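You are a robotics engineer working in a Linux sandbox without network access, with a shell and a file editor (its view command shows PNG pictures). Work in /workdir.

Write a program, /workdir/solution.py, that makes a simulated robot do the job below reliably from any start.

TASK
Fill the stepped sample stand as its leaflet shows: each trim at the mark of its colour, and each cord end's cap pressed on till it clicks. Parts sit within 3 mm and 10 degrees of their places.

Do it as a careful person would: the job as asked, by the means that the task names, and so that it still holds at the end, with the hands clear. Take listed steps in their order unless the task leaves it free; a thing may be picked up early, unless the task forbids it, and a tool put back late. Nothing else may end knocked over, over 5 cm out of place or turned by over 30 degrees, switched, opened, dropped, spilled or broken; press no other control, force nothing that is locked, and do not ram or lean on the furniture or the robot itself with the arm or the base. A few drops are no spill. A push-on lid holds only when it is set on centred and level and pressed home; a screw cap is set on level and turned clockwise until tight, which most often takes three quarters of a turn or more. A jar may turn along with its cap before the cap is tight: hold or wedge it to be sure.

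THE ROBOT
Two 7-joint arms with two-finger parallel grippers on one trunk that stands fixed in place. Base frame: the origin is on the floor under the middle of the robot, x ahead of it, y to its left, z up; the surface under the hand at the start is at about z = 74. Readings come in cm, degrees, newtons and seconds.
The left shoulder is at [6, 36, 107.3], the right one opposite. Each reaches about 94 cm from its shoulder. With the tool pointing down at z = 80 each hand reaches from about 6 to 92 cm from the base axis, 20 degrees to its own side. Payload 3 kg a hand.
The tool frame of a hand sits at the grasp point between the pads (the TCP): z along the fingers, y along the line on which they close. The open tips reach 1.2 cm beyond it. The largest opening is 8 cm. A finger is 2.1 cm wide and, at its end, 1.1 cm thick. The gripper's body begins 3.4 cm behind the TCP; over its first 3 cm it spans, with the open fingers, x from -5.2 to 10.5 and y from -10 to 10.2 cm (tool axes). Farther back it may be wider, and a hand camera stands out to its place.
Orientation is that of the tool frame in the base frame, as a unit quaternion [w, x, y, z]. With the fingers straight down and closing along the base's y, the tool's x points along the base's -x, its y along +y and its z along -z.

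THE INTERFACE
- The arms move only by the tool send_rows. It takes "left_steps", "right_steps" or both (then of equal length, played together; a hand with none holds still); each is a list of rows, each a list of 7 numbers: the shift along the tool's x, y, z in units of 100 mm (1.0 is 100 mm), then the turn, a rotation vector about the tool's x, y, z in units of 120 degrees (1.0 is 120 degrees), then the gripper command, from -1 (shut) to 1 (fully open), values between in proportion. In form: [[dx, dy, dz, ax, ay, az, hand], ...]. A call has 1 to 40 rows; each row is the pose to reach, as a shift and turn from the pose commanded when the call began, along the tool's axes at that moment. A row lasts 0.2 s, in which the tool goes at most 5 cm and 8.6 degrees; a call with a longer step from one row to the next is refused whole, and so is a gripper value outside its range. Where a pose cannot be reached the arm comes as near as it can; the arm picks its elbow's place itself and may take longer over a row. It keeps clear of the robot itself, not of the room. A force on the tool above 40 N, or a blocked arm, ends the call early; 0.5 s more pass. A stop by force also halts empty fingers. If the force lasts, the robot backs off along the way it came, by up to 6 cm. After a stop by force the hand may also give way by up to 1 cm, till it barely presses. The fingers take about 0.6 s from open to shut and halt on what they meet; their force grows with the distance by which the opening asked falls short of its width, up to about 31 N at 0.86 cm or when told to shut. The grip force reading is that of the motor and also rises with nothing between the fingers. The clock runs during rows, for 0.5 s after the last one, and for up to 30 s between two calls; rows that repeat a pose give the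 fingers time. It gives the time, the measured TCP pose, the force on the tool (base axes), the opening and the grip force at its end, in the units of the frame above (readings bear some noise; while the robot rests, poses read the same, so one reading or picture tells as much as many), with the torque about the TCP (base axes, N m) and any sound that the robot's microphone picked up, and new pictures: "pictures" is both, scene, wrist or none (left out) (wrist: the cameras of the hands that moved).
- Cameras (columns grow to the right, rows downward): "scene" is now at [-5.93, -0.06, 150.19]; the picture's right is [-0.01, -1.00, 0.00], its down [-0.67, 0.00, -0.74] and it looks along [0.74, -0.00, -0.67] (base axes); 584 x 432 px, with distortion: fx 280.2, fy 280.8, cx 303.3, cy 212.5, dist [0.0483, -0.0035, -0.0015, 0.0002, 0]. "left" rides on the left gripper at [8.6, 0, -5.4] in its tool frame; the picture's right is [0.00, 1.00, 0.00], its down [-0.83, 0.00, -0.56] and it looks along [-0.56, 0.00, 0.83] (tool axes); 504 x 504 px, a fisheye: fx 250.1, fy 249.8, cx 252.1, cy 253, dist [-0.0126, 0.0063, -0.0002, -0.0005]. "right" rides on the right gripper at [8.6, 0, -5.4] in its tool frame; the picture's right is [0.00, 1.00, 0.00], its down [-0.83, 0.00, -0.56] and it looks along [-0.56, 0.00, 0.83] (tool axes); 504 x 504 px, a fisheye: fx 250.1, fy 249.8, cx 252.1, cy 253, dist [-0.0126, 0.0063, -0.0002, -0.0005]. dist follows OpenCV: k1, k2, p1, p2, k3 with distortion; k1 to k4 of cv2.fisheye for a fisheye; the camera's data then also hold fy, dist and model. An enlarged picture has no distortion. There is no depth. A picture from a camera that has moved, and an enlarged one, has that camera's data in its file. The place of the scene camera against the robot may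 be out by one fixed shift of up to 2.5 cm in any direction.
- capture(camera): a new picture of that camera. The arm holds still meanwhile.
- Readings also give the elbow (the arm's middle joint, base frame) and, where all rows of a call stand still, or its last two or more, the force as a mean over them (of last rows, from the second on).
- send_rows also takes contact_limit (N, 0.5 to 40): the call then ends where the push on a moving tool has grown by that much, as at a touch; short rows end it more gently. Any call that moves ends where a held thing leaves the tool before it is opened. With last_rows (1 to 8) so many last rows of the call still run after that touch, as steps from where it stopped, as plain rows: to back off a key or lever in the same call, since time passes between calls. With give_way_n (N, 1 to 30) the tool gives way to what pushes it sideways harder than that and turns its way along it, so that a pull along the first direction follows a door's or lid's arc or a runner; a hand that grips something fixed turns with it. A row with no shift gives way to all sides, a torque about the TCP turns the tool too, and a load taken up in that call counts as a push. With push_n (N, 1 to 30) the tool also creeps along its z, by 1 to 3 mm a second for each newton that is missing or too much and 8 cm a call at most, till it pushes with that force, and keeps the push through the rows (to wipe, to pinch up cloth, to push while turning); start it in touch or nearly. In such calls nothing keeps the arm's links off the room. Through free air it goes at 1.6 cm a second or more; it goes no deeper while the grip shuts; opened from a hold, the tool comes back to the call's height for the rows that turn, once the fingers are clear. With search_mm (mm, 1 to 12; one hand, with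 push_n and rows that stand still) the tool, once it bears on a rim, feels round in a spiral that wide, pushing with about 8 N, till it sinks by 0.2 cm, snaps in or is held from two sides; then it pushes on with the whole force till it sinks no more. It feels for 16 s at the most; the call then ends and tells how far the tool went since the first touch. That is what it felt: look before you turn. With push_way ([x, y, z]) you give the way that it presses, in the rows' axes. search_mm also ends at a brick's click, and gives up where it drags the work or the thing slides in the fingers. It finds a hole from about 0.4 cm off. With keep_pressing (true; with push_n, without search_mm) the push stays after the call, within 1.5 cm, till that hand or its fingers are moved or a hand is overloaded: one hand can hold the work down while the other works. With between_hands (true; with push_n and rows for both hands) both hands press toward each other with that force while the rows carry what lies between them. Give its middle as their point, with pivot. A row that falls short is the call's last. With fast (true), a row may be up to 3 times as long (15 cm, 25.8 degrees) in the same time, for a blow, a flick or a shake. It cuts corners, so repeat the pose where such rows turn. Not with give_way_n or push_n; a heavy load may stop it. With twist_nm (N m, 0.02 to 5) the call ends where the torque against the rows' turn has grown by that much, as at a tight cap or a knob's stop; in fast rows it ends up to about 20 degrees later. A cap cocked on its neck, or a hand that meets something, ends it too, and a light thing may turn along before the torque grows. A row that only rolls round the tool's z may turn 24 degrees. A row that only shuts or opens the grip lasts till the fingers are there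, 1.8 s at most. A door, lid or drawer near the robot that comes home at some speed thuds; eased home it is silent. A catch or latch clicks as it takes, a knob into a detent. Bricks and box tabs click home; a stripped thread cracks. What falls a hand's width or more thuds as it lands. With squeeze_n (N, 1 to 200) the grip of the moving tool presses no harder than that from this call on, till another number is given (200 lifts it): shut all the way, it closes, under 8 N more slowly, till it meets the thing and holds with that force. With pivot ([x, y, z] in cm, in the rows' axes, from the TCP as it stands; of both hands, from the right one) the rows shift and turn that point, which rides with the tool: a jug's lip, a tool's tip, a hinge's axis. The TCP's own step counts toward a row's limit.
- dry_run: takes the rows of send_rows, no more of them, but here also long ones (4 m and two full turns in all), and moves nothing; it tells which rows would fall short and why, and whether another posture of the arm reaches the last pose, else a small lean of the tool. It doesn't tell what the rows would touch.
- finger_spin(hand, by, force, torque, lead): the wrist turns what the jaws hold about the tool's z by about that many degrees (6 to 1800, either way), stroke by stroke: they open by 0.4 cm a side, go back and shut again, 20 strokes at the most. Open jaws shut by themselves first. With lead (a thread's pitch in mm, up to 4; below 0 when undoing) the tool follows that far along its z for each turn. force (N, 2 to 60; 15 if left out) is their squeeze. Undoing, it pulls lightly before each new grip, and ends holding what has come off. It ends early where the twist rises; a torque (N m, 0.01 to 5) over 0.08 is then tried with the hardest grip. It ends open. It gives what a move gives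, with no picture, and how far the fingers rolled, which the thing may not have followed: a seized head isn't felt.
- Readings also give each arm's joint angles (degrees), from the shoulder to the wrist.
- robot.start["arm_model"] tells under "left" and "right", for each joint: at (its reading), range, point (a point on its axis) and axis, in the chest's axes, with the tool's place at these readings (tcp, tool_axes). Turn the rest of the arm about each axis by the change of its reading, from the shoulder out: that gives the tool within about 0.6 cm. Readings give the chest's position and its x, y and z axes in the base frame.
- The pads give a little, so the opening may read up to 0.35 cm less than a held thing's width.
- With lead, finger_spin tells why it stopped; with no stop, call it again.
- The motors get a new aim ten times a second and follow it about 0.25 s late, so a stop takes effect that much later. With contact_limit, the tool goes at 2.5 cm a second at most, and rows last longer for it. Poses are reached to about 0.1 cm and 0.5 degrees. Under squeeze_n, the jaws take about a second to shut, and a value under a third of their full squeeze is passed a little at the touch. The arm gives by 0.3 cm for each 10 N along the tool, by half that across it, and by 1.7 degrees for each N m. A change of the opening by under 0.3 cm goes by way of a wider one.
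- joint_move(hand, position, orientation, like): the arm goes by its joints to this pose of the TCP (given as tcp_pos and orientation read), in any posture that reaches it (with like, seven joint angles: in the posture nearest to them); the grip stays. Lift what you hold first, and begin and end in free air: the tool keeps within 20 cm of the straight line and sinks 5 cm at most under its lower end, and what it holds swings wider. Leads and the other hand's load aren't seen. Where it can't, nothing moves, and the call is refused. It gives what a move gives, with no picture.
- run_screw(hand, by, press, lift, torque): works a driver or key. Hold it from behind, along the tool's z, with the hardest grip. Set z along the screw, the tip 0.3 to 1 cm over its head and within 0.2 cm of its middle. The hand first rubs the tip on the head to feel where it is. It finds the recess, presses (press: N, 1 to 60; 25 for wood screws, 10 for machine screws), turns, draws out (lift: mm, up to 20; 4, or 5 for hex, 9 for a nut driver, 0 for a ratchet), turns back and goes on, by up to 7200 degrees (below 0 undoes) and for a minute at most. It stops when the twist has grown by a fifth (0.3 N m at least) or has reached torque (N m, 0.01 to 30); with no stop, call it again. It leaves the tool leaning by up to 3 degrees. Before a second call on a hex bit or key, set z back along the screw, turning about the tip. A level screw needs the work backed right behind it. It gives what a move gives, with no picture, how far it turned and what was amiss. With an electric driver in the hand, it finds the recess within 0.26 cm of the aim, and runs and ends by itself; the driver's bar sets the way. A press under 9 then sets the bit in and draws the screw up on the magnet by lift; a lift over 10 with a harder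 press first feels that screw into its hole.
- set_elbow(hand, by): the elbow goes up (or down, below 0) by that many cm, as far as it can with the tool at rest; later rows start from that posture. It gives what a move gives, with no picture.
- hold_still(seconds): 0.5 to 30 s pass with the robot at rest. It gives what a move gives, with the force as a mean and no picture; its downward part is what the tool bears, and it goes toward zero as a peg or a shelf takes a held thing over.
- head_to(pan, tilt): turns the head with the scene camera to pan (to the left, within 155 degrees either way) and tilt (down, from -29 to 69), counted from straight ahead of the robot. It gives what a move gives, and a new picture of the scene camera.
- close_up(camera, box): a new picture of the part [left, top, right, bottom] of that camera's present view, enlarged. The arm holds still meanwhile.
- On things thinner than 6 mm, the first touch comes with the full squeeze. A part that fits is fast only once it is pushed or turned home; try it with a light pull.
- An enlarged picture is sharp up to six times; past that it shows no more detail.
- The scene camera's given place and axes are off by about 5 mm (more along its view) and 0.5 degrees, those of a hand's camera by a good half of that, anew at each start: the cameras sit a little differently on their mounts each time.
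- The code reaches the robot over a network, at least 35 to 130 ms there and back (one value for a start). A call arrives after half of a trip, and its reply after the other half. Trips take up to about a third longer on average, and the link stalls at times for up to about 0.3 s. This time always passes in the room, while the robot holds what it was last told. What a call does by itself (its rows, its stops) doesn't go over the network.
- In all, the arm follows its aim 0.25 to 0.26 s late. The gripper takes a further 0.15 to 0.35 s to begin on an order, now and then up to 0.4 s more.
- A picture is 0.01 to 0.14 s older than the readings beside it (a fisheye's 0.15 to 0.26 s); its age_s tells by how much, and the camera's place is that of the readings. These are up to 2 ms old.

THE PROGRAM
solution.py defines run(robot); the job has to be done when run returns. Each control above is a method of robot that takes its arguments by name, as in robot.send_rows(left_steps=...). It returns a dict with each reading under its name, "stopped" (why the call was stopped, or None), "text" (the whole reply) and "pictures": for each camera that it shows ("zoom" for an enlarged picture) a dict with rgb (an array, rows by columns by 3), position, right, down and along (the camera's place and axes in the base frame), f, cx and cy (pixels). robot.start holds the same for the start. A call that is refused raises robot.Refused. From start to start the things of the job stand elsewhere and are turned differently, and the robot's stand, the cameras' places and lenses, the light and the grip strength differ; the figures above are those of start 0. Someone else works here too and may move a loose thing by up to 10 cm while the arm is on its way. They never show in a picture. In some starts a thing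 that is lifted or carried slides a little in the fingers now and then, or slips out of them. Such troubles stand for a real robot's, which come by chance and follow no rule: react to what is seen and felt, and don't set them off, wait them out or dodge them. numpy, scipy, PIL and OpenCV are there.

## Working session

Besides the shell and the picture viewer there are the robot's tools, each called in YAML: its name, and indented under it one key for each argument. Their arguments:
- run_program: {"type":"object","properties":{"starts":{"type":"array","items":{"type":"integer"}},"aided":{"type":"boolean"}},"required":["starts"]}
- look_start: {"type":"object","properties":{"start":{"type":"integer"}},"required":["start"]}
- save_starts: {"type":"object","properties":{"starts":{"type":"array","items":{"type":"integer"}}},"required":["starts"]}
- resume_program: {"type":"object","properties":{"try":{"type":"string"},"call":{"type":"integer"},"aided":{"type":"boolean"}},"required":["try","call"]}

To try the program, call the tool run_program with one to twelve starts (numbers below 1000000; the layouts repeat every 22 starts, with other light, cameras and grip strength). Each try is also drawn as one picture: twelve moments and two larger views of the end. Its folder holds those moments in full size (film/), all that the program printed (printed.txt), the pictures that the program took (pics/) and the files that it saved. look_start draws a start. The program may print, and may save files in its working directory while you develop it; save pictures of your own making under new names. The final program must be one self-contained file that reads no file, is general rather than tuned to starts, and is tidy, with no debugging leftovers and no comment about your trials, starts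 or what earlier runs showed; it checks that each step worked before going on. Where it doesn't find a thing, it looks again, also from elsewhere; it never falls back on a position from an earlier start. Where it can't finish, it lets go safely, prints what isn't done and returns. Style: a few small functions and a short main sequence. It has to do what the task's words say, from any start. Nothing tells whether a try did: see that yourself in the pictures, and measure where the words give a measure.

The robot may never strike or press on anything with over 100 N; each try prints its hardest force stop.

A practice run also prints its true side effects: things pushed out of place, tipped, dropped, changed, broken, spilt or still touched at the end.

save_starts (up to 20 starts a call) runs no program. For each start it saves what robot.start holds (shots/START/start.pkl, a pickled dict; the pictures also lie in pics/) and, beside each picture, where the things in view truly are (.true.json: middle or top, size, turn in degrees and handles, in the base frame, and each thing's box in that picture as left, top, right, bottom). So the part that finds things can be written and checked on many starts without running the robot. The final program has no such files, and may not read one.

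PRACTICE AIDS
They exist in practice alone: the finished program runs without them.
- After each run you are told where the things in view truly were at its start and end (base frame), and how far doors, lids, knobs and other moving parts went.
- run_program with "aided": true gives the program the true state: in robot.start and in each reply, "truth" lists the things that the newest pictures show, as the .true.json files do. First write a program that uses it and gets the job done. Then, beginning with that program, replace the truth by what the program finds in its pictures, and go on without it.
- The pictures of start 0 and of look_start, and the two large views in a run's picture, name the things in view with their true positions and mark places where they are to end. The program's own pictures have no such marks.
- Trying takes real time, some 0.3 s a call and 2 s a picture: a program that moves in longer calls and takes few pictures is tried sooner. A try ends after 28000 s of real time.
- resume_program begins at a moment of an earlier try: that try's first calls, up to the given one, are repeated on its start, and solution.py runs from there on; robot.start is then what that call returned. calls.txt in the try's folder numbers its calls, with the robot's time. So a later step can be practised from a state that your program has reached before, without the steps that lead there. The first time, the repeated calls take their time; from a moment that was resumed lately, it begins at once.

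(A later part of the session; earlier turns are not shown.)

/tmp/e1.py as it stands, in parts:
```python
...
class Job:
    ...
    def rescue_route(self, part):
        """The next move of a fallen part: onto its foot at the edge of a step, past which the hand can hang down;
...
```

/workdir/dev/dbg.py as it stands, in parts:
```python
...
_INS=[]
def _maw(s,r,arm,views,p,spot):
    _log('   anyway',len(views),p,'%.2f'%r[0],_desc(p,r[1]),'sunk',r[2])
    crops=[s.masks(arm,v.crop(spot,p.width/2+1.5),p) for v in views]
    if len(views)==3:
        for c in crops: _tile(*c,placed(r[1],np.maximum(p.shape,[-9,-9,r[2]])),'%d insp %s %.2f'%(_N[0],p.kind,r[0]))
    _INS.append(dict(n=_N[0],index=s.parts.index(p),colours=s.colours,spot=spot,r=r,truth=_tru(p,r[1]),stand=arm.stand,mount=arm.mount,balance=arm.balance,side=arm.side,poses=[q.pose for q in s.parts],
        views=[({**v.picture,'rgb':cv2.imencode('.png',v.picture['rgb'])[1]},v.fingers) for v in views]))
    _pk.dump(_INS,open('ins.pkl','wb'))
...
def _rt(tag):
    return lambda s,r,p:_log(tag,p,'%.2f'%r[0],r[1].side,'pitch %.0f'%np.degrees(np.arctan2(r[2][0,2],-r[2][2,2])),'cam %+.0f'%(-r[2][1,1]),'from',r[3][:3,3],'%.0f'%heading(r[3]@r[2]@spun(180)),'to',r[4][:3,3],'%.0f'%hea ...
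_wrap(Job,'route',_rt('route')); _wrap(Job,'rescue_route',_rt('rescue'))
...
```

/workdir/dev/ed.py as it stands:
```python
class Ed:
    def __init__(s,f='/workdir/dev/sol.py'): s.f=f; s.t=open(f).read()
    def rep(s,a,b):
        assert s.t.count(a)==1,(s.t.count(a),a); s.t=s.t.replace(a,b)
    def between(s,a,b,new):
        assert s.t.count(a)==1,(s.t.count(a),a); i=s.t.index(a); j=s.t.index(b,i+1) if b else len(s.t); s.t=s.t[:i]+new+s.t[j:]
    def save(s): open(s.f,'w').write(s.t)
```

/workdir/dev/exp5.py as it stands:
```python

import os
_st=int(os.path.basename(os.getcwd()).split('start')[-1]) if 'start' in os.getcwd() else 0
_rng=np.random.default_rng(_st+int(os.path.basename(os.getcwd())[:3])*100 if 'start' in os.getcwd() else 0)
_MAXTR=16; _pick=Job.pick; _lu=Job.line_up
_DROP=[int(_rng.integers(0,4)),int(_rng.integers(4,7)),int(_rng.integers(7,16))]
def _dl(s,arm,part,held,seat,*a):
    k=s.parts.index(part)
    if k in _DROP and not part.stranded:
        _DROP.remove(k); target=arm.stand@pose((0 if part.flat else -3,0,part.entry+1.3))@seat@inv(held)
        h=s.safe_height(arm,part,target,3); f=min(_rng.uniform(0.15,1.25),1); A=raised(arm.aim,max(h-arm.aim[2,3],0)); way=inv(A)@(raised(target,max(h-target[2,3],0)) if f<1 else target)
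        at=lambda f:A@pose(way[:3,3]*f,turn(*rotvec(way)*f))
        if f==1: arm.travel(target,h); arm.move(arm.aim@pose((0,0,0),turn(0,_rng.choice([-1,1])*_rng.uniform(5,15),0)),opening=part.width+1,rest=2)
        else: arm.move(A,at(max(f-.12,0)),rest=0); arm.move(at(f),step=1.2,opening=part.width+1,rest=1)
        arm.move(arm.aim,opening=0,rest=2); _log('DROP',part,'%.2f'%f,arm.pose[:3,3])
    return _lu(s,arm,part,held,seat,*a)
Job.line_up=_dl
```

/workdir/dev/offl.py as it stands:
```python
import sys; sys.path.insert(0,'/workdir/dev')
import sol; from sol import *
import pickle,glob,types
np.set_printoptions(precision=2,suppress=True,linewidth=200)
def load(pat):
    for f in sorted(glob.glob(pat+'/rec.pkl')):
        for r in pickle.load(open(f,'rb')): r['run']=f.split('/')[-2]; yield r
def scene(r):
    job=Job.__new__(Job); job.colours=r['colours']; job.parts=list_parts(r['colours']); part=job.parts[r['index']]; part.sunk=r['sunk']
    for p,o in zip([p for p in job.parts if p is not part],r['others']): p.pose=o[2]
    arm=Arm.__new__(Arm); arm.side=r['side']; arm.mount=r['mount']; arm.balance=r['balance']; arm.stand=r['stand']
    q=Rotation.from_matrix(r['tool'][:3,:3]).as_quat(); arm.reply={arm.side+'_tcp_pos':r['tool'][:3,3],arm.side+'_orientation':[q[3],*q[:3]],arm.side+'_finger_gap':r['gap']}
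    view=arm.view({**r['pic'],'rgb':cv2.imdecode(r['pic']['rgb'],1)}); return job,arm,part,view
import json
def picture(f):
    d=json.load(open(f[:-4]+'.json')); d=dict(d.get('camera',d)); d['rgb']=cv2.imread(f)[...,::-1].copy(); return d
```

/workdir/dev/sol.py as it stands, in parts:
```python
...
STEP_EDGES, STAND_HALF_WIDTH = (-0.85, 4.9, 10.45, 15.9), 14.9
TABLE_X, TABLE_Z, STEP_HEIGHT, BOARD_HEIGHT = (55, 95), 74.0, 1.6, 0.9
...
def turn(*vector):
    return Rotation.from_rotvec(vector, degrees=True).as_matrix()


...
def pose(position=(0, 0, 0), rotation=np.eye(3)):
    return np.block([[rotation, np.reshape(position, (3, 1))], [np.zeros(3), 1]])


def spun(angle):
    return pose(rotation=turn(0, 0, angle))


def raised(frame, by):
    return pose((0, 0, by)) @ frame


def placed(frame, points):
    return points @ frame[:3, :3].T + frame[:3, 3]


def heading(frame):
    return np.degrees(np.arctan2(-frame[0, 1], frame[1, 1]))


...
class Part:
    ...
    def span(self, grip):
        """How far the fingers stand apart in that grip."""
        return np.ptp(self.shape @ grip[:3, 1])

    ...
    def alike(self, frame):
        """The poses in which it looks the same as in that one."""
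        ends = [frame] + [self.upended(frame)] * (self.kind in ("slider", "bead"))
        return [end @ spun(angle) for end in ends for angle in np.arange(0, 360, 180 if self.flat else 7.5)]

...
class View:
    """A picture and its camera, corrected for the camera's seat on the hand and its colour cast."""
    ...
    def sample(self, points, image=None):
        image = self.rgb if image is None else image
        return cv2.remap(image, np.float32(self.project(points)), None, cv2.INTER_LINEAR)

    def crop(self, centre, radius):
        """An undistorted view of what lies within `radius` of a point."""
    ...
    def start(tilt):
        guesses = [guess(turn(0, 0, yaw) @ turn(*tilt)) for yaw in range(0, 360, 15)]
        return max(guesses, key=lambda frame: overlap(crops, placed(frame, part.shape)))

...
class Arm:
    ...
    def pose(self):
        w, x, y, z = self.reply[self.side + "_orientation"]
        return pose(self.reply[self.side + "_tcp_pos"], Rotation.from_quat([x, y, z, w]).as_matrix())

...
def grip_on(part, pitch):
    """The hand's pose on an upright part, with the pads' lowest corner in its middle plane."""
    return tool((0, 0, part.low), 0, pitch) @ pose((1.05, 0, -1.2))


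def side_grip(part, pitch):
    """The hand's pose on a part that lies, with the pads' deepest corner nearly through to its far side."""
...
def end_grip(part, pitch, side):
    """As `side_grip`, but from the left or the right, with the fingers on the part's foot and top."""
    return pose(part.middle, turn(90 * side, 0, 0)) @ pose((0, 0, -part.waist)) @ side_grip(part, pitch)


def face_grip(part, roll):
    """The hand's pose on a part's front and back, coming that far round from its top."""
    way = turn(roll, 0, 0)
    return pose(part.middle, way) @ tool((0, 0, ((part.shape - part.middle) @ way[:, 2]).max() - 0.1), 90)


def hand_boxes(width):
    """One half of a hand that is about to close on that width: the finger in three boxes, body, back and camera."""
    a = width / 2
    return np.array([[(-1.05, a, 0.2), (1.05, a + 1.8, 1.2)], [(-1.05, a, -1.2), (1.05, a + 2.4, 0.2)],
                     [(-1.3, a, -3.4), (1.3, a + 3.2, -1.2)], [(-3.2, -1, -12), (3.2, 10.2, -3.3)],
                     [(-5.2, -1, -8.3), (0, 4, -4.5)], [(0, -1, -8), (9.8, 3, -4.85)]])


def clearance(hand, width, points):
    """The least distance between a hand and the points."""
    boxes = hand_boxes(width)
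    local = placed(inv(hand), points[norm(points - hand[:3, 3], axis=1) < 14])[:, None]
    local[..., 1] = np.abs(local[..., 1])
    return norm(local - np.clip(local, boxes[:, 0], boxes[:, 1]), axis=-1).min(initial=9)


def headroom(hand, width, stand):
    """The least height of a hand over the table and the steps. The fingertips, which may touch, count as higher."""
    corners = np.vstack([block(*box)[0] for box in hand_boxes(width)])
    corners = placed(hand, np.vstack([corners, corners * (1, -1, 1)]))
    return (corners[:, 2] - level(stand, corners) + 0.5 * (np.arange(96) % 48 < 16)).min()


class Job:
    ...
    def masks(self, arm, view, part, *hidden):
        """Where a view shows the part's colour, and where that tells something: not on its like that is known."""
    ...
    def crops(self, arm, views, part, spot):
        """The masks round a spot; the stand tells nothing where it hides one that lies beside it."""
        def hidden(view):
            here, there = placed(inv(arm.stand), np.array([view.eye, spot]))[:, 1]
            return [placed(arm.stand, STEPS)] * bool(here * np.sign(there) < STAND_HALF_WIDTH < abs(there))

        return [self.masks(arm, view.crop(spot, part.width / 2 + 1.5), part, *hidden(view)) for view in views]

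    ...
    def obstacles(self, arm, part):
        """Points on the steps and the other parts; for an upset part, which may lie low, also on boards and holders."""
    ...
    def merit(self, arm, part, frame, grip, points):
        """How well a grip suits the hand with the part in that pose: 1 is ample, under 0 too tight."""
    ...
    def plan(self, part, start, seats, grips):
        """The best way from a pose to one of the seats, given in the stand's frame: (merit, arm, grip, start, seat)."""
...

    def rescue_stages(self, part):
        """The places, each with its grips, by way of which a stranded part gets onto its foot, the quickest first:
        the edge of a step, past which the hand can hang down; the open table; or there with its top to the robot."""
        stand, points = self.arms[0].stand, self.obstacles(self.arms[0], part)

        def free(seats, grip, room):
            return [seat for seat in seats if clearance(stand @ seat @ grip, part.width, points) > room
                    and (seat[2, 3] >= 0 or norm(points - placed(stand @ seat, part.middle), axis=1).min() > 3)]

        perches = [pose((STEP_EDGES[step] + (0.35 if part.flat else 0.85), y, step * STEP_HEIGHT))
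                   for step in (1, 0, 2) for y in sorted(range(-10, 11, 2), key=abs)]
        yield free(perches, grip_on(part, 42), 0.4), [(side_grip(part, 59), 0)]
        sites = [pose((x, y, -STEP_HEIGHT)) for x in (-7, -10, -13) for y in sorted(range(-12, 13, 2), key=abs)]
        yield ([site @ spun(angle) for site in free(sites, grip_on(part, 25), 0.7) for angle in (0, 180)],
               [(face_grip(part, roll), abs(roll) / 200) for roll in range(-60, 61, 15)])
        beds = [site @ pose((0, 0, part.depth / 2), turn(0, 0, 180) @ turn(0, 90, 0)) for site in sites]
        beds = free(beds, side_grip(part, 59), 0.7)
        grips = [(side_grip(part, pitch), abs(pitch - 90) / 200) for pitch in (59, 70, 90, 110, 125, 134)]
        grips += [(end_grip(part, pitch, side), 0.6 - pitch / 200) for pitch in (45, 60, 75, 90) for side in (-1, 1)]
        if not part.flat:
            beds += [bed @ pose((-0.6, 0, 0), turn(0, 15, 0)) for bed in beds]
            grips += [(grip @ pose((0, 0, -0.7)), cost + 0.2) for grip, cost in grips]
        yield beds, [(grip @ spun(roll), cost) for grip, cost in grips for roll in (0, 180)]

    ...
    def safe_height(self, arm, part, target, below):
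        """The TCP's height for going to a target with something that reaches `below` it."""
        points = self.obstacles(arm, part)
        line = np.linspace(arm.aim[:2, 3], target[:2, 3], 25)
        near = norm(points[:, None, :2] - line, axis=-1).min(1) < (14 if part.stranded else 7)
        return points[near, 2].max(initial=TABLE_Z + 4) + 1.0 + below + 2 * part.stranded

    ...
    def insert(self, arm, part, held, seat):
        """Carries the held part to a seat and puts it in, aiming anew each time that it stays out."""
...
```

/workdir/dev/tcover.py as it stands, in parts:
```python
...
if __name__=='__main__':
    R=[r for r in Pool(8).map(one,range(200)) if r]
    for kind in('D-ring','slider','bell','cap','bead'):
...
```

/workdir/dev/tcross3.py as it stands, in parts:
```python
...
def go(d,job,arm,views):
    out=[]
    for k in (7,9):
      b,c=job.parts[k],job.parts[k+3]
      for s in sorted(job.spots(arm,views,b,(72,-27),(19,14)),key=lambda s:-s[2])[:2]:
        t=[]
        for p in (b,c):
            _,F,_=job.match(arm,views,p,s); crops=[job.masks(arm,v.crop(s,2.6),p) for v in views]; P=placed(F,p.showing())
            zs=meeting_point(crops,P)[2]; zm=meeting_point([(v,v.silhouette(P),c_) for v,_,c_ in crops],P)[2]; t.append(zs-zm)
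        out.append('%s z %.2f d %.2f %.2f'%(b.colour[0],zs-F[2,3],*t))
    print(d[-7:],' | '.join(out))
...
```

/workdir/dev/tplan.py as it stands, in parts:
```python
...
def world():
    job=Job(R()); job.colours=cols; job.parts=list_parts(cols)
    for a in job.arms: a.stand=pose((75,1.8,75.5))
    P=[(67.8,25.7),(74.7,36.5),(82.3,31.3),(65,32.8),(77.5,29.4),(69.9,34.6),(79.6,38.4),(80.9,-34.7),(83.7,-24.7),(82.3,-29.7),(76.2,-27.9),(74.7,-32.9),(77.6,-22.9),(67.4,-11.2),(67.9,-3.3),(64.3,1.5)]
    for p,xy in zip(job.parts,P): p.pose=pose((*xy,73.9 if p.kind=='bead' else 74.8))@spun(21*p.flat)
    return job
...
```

```bash
cd /workdir && grep -h " route " runs/023_start*/dbg.txt | awk '{print $3,$4,$5}' | sort -k3,3n | head -14 | tr '\n' ';'; echo; grep -h " route " runs/024_start*/dbg.txt | awk '$5<0.15{print $3,$4,$5,$6,$8}' | sort -k3,3n | tr '\n' ';'
```

```text
green D-ring 0.05;green bead 0.11;green bead 0.15;green bead 0.15;green bead 0.15;green bead 0.21;orange bead 0.25;orange bead 0.25;orange bead 0.25;orange bead 0.25;blue D-ring 0.26;orange bead 0.26;orange bead 0.27;blue D-ring 0.28;
blue D-ring -0.97 left 42;blue D-ring -0.96 left 42;blue D-ring -0.93 left 40;blue D-ring -0.63 left 24;blue D-ring -0.55 left 40;red D-ring -0.54 left 16;purple slider -0.47 left 34;red D-ring -0.35 left 48;orange slider -0.32 left 42;yellow slider -0.32 left 36;red D-ring -0.27 left 32;red D-ring -0.25 left 22;orange slider -0.24 left 24;red D-ring -0.24 left 24;blue D-ring -0.23 left 24;blue D-ring -0.13 left 40;blue D-ring 0.06 left 52;orange slider 0.08 left 42;green bead 0.13 left 38;green bead 0.14 left 38;green bead 0.14 left 38;
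```

```bash
cd /workdir && cat > /tmp/e.py <<'EOF'
import sys; sys.path.insert(0,'/workdir/dev')
from ed import Ed
e=Ed()
e.between('    def next_move(self','    def safe_height(','''    def rescue_route(self, part):
        """The next move of a stranded part: by the first stage that has room enough, else by the one with most."""
        options = []
        for seats, grips in self.rescue_stages(part):
            options.append(self.plan(part, part.pose, seats, grips))
            if options[-1][0] > 0.05:
                break
        return max(options, key=first)

    def next_move(self, part):
        """The route or the rescue of a part; one that stands counts as stranded if the rescue is the safer."""
        if part.stranded:
            return self.rescue_route(part)
        route = self.route(part)
        if route[0] > -0.1 or not part.upset:
            return route
        part.stranded = True
        rescue = self.rescue_route(part)
        part.stranded = rescue[0] > route[0]
        return rescue if part.stranded else route

''')
e.t=e.t.replace("key=lambda option: option[0])","key=merit_of)").replace("key=first)","key=merit_of)")
e.rep("class Job:\n",'''def merit_of(option):
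    return round(option[0], 3)


class Job:
''')
e.rep("key=lambda option: round(option[0], 3), default","key=merit_of, default")
e.rep("part.alike(frame)) < 0.87\n","part.alike(frame)) < 0.87\n                part.upset |= part.stranded\n")
e.save()
EOF
python3 /tmp/e.py; cat > dev/thome.py <<'EOF'
from tplan import *
for k in range(16):
    job=world(); p=job.parts[k]; S=job.arms[0].stand
    for j,q in enumerate(job.parts):
        if j!=k and (j<k or q.kind==p.kind): q.pose=S@q.home; q.done=q.on_stand=True
    p.pose=S@pose((-13,-7+14*p.flat,-1.6)); a=job.route(p)[0]; p.upset=True; b=job.route(p); print(p,'%.2f %.2f'%(a,b[0]),b[1].side,end='; ')
print()
def case(k,c,R,others=()):
    job=world(); p=job.parts[k]; p.pose=pose(c,R)@pose(-p.middle); p.upset=True; p.stranded=max(o[2,2] for o in p.alike(p.pose))<.87
    t=time.time(); r=job.next_move(p); H=r[3]@r[2]
    print(p,'%.2f'%r[0],r[1].side,'span %.1f'%p.span(r[2]),'z',H[:3,2],'hd %.0f'%heading(H@spun(180)),'to',r[4][:3,3],'%.0f'%r[4][2,2],'hd %.0f'%heading(r[4]@r[2]@spun(180)),p.stranded,'%.1fs'%(time.time()-t))
case(2,(83.2,21,75.4),turn(0,0,-9)); case(2,(77.5,18.2,76.46),turn(0,0,3)@turn(74,0,0)); case(0,(83.7,18.7,75.2),turn(0,0,-12)); case(0,(77,19,75.2),turn(0,0,-4))
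case(5,(73,22.8,76),turn(0,0,6)@turn(90,0,0)); case(3,(87.3,-8.1,79.4),turn(0,0,180)@turn(0,107,0)); case(8,(91,-19.3,74.95),turn(0,0,-42)@turn(0,79,0))
case(1,(75,19,75.5),turn(0,0,60)@turn(130,0,0)); case(7,(70,-20,75.25),turn(0,180,0))
EOF
python3 dev/thome.py
```

```text
black D-ring 0.96 0.96 left; red D-ring 0.91 0.91 left; blue D-ring 0.35 0.35 right; green D-ring 0.92 0.92 right; orange slider 0.97 0.97 left; purple slider 0.97 0.97 left; yellow slider 0.96 0.96 right; red bell 0.81 0.81 left; blue bell 0.53 0.53 right; yellow bell 0.82 0.82 right; red cap 0.96 0.96 left; blue cap 0.97 0.97 right; yellow cap 0.97 0.97 right; green bead 0.25 0.25 right; orange bead 0.29 0.29 right; purple bead 0.82 0.82 right; 
blue D-ring 0.91 left span 0.5 z [ 0.  0. -1.] hd 81 to [-7.   2.  -1.6] 1 hd 90 True 1.0s
blue D-ring -0.25 left span 0.5 z [-0.01  0.24 -0.97] hd -87 to [-13.   12.   -1.6] 1 hd 90 True 1.5s
black D-ring 0.02 left span 0.5 z [ 0.  0. -1.] hd 78 to [-7.   2.  -1.6] 1 hd 90 True 2.1s
black D-ring 0.99 left span 0.5 z [ 0.  0. -1.] hd 86 to [-7.   2.  -1.6] 1 hd 90 True 1.2s
purple slider 0.13 left span 0.5 z [-0.05  0.5  -0.87] hd -84 to [-7.  10.  -1.6] 1 hd -90 True 0.6s
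green D-ring 0.31 right span 5.0 z [ 0.6 -0.  -0.8] hd 180 to [-7.    8.   -1.35] 0 hd 180 True 1.4s
blue bell -0.04 right span 2.7 z [ 0.52  0.35 -0.78] hd 48 to [-7.   6.  -0.5] 0 hd -90 True 5.2s
red D-ring -12.45 left span 3.5 z [ 0.82  0.36 -0.45] hd -120 to [-13.    12.    -1.35] 0 hd 180 True 1.5s
red bell 0.77 right span 2.2 z [ 0.57  0.44 -0.69] hd 38 to [-13.    2.    0.1] -0 hd 0 True 5.6s
```

```bash
cd /workdir && ls pics | head; ls shots/0/pics; cat > /tmp/m.py <<'EOF'
import sys; sys.path.insert(0,'/workdir/dev')
from offl import *
T=[]
for st,cam in ((0,'right'),(0,'left'),(6,'right'),(10,'left')):
    S=pickle.load(open('/workdir/shots/%d/start.pkl'%st,'rb')); v=View(S['pictures'][cam]); row=[]
    for X in (92,94,96):
        y,z=np.meshgrid(np.arange(45,-20,-.2),np.arange(100,72,-.2)); im=np.uint8(v.sample(np.stack([X+0*y,y,z],-1))).copy()
        for Y in range(40,-20,-10): cv2.line(im,(int((45-Y)*5),0),(int((45-Y)*5),6),(255,0,255))
        cv2.line(im,(0,130),(325,130),(255,0,255)); row.append(im)
    T.append(np.hstack(row))
cv2.imwrite('/tmp/v.png',np.vstack(T)[...,::-1])
EOF
rm -f /tmp/v.png; python3 /tmp/m.py
```

```text
000_left.json
000_left.png
000_left.true.json
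000_right.json
000_right.png
000_right.true.json
000_scene.json
000_scene.png
000_scene.true.json
```

View /tmp/v.png

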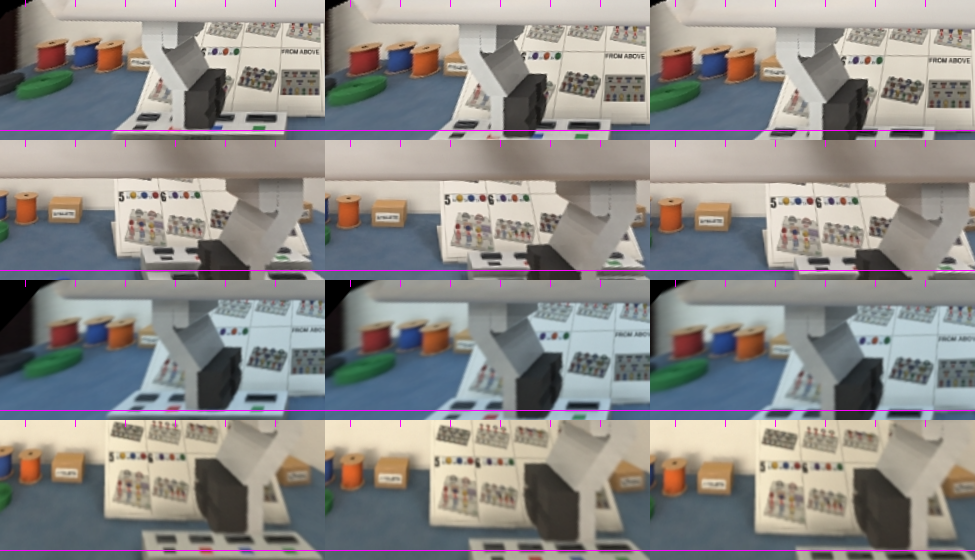

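```bash
cd /workdir && cat > /tmp/t.py <<'EOF'
import sys; sys.path.insert(0,'/workdir/dev')
from tplan import *
job=world(); p=job.parts[2]; p.pose=pose((77.5,18.2,76.46),turn(0,0,3)@turn(74,0,0))@pose(-p.middle); p.upset=p.stranded=True
arm=job.arms[0]; pts=job.obstacles(arm,p)
for roll in range(-60,61,15):
    g=face_grip(p,roll); o=[]
    for F in p.alike(p.pose)+[arm.stand@pose((-10,8,-1.6))@spun(a) for a in (0,180)]:
        H=F@g; o.append('%.2f (c %.1f h %.1f)'%(job.merit(arm,p,F,g,pts),clearance(H,.5,pts),headroom(H,.5,arm.stand)))
    print(roll,*o)
EOF
python3 /tmp/t.py
```

```text
-60 0.71 (c 0.5 h 1.8) -inf (c 0.0 h -14.1) -7.55 (c 1.0 h -3.7) -7.75 (c 0.0 h -3.7)
-45 -0.06 (c 0.1 h 0.5) -inf (c 0.0 h -13.9) -1.90 (c 0.7 h -0.9) -2.10 (c 0.0 h -0.9)
-30 -inf (c 0.0 h -1.0) -inf (c 0.0 h -12.4) 1.00 (c 2.0 h 1.8) 0.63 (c 0.5 h 1.8)
-15 -inf (c 0.0 h -2.5) -inf (c 0.0 h -10.3) 1.00 (c 3.1 h 2.0) 0.80 (c 3.1 h 2.0)
0 -inf (c 0.0 h -4.0) -inf (c 0.0 h -8.3) 1.00 (c 4.0 h 2.3) 0.80 (c 4.0 h 2.3)
15 -inf (c 0.0 h -5.7) -inf (c 0.0 h -5.8) 1.00 (c 3.1 h 2.0) 0.80 (c 3.1 h 2.0)
30 -inf (c 0.0 h -8.6) -inf (c 0.0 h -2.9) 1.00 (c 1.9 h 1.8) 0.80 (c 2.0 h 1.8)
45 -inf (c 0.0 h -11.6) -0.26 (c 0.1 h 0.2) -0.16 (c 0.0 h 1.1) 0.80 (c 1.1 h 1.1)
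60 -inf (c 0.0 h -14.1) 0.51 (c 0.5 h 1.8) -0.87 (c 0.0 h -0.3) -1.07 (c 1.0 h -0.3)
```

```bash
cd /workdir && cat > /tmp/e.py <<'EOF'
import sys; sys.path.insert(0,'/workdir/dev')
from ed import Ed
e=Ed()
e.rep('''def hand_boxes(width):''','''def face_grips(part, roll):
    """The grips on a part's front and back round about that roll, each with its cost."""
    return [(face_grip(part, roll + more), abs(more) / 200) for more in range(-75, 76, 15)]


def lying_grips(part):
    """The grips on a part that lies, each with its cost. A round one may also be taken by its upper half alone."""
    grips = [(side_grip(part, pitch), abs(pitch - 90) / 200) for pitch in (59, 70, 90, 110, 125, 134)]
    grips += [(end_grip(part, pitch, side), 0.6 - pitch / 200) for pitch in (45, 60, 75, 90) for side in (-1, 1)]
    grips += [(grip @ pose((0, 0, -0.7)), cost + 0.2) for grip, cost in grips if not part.flat]
    return [(grip @ spun(roll), cost) for grip, cost in grips for roll in (0, 180)]


def hand_boxes(width):''')
e.between('    def rescue_stages(self','    def rescue_route(','''    def rescue_stages(self, part):
        """The places, with the grips for them, by way of which a stranded part gets onto its foot, the quickest first:
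        the edge of a step, past which the hand can hang down; the open table; there with its top to the robot; or
        there on its head."""
        stand, points = self.arms[0].stand, self.obstacles(self.arms[0], part)

        def on_table(grip, *rotations):
            frames = [pose(rotation=rotation) for rotation in rotations]
            frames = [raised(frame, -placed(frame, part.shape)[..., 2].min() - STEP_HEIGHT) for frame in frames]
            seats = [pose((x, y, 0)) @ frame for frame in frames for x in (-7, -10, -13) for y in ACROSS]
            return [seat for seat in seats if clearance(stand @ seat @ grip, part.width, points) > 0.7
                    and norm(points - placed(stand @ seat, part.middle), axis=1).min() > 3]

        def on_edge(*rolls):
            seats = on_table(grip_on(part, 25), np.eye(3))
            frames = [pose(rotation=turn(0, 0, yaw) @ turn(roll, 0, 0)) for roll in rolls for yaw in (0, 180)]
            return [seat @ raised(frame, -placed(frame, part.shape)[..., 2].min()) for frame in frames for seat in seats]
''')
e.between('    def rescue_stages(self','    def rescue_route(','''    def rescue_stages(self, part):
        """The places, with the grips for them, by way of which a stranded part gets onto its foot, the quickest first:
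        the edge of a step, past which the hand can hang down; the open table; there with its top to the robot; or
        there on its head."""
        stand, points = self.arms[0].stand, self.obstacles(self.arms[0], part)
        perches = [pose((STEP_EDGES[step] + (0.35 if part.flat else 0.85), y, step * STEP_HEIGHT))
                   for step in (1, 0, 2) for y in sorted(range(-10, 11, 2), key=abs)]
        perches = [perch for perch in perches if clearance(stand @ perch @ grip_on(part, 42), part.width, points) > 0.4]
        sites = [pose((x, y, -STEP_HEIGHT)) for x in (-7, -10, -13) for y in sorted(range(-12, 13, 2), key=abs)]
        sites = [site for site in sites if clearance(stand @ site @ grip_on(part, 42), part.width, points) > 0.7]

        def on_table(tilts, yaws=(0, 180)):
            frames = [pose(rotation=turn(0, 0, yaw) @ turn(*tilt, 0)) for tilt in tilts for yaw in yaws]
            seats = [site @ raised(frame, -placed(frame, part.shape)[..., 2].min()) for frame in frames for site in sites]
            return [seat for seat in seats if norm(points - placed(stand @ seat, part.middle), axis=1).min() > 3]

        yield perches, [(side_grip(part, 59), 0)]
        yield on_table([(0, 0), (30, 0), (-30, 0)] if part.flat else [(0, 0)]), face_grips(part, 0)
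        yield on_table([(0, 90)] if part.flat else [(0, 90), (0, 105)], [180]), lying_grips(part)
        yield on_table([(180, 0)]), face_grips(part, 180)

''')
e.save()
EOF
python3 /tmp/e.py; python3 dev/thome.py | tail -9;  sed -i 's/Pool(8)/Pool(2)/; s/range(200)) if r/range(120)) if r/' dev/tcover.py; time OMP_NUM_THREADS=1 python3 dev/tcover.py
```

```text
blue D-ring 0.91 left span 0.5 z [ 0.  0. -1.] hd 81 to [-7.  12.  -1.6] 1 hd 90 True 2.1s
blue D-ring 0.41 left span 0.5 z [ 0.   -0.02 -1.  ] hd -87 to [-7.   12.   -0.55] 1 hd 90 True 1.6s
black D-ring 0.02 left span 0.5 z [ 0.  0. -1.] hd 78 to [-7.  12.  -1.6] 1 hd 90 True 2.9s
black D-ring 0.99 left span 0.5 z [ 0.  0. -1.] hd 86 to [-7.  12.  -1.6] 1 hd 90 True 2.1s
purple slider 0.77 left span 0.5 z [-0.07  0.7  -0.71] hd 96 to [-7.    4.   -0.55] 1 hd 90 True 2.0s
green D-ring 0.31 right span 5.0 z [ 0.6 -0.  -0.8] hd 180 to [-7.   12.   -1.35] 0 hd 180 True 1.6s
blue bell -0.04 right span 2.7 z [ 0.52  0.35 -0.78] hd 48 to [-7.   4.  -0.5] 0 hd -90 True 6.3s
red D-ring 0.91 left span 0.5 z [ 0.5  -0.29 -0.82] hd -30 to [-7.   12.    1.16] -1 hd 90 True 2.3s
red bell 0.77 right span 2.2 z [ 0.57  0.44 -0.69] hd 38 to [-13.     4.     0.16] -0 hd 0 True 6.7s
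D-ring own 15 ok 15 cross 5 [0.63 0.63 0.77 0.84 0.84 0.85]
D-ring stand 14 ok 0 cross 0 [-inf -inf -inf -inf -inf -inf]
slider own 9 ok 9 cross 0 [0.8  0.99 0.99 0.99 0.99 0.99]
slider stand 4 ok 4 cross 2 [0.75 0.83 0.97 0.98]
bell own 16 ok 16 cross 5 [0.25 0.26 0.64 0.69 0.72 0.85]
bell stand 10 ok 10 cross 5 [0.48 0.6  0.71 0.75 0.75 0.76]
cap own 13 ok 13 cross 1 [0.2  0.21 0.21 0.21 0.21 0.21]
cap stand 13 ok 10 cross 1 [-0.28 -0.22 -0.22  0.17  0.19  0.2 ]
bead own 17 ok 17 cross 0 [0.2  0.2  0.2  0.21 0.23 0.24]
bead stand 8 ok 7 cross 2 [-0.22  0.08  0.2   0.24  0.45  0.49]
real	3m22.941s
user	6m26.194s
sys	0m3.717s
```

```bash
cd /workdir && python3 - <<'EOF'
import sys; sys.path.insert(0,'/workdir/dev')
from ed import Ed
e=Ed('/workdir/dev/dbg.py')
e.rep("crops=[s.masks(arm,v.crop(spot,p.width/2+1.5),p) for v in views]","crops=s.crops(arm,views,p,spot)")
e.rep("    _INS.append(dict(","    if len(views)<3 or len(_INS)>=24: return\n    _INS.append(dict(")
e.rep("r[1].side,'pitch","r[1].side,'span %.1f'%p.span(r[2]),'pitch")
e.rep("'to',r[4][:3,3],","'to',r[4][:3,3],'up %.1f'%r[4][2,2],")
e.save()
e=Ed('/workdir/dev/exp5.py')
e.rep("_DROP=[int(_rng.integers(0,4)),","_DROP=[*map(int,_rng.choice(4,2,replace=False)),")
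e.rep("_MAXTR=16","_MAXTR=18")
e.save()
EOF
cat dev/sol.py dev/dbg.py dev/exp5.py > solution.py; python3 -c "import ast;ast.parse(open('solution.py').read())"
```

```text
(no output)
```

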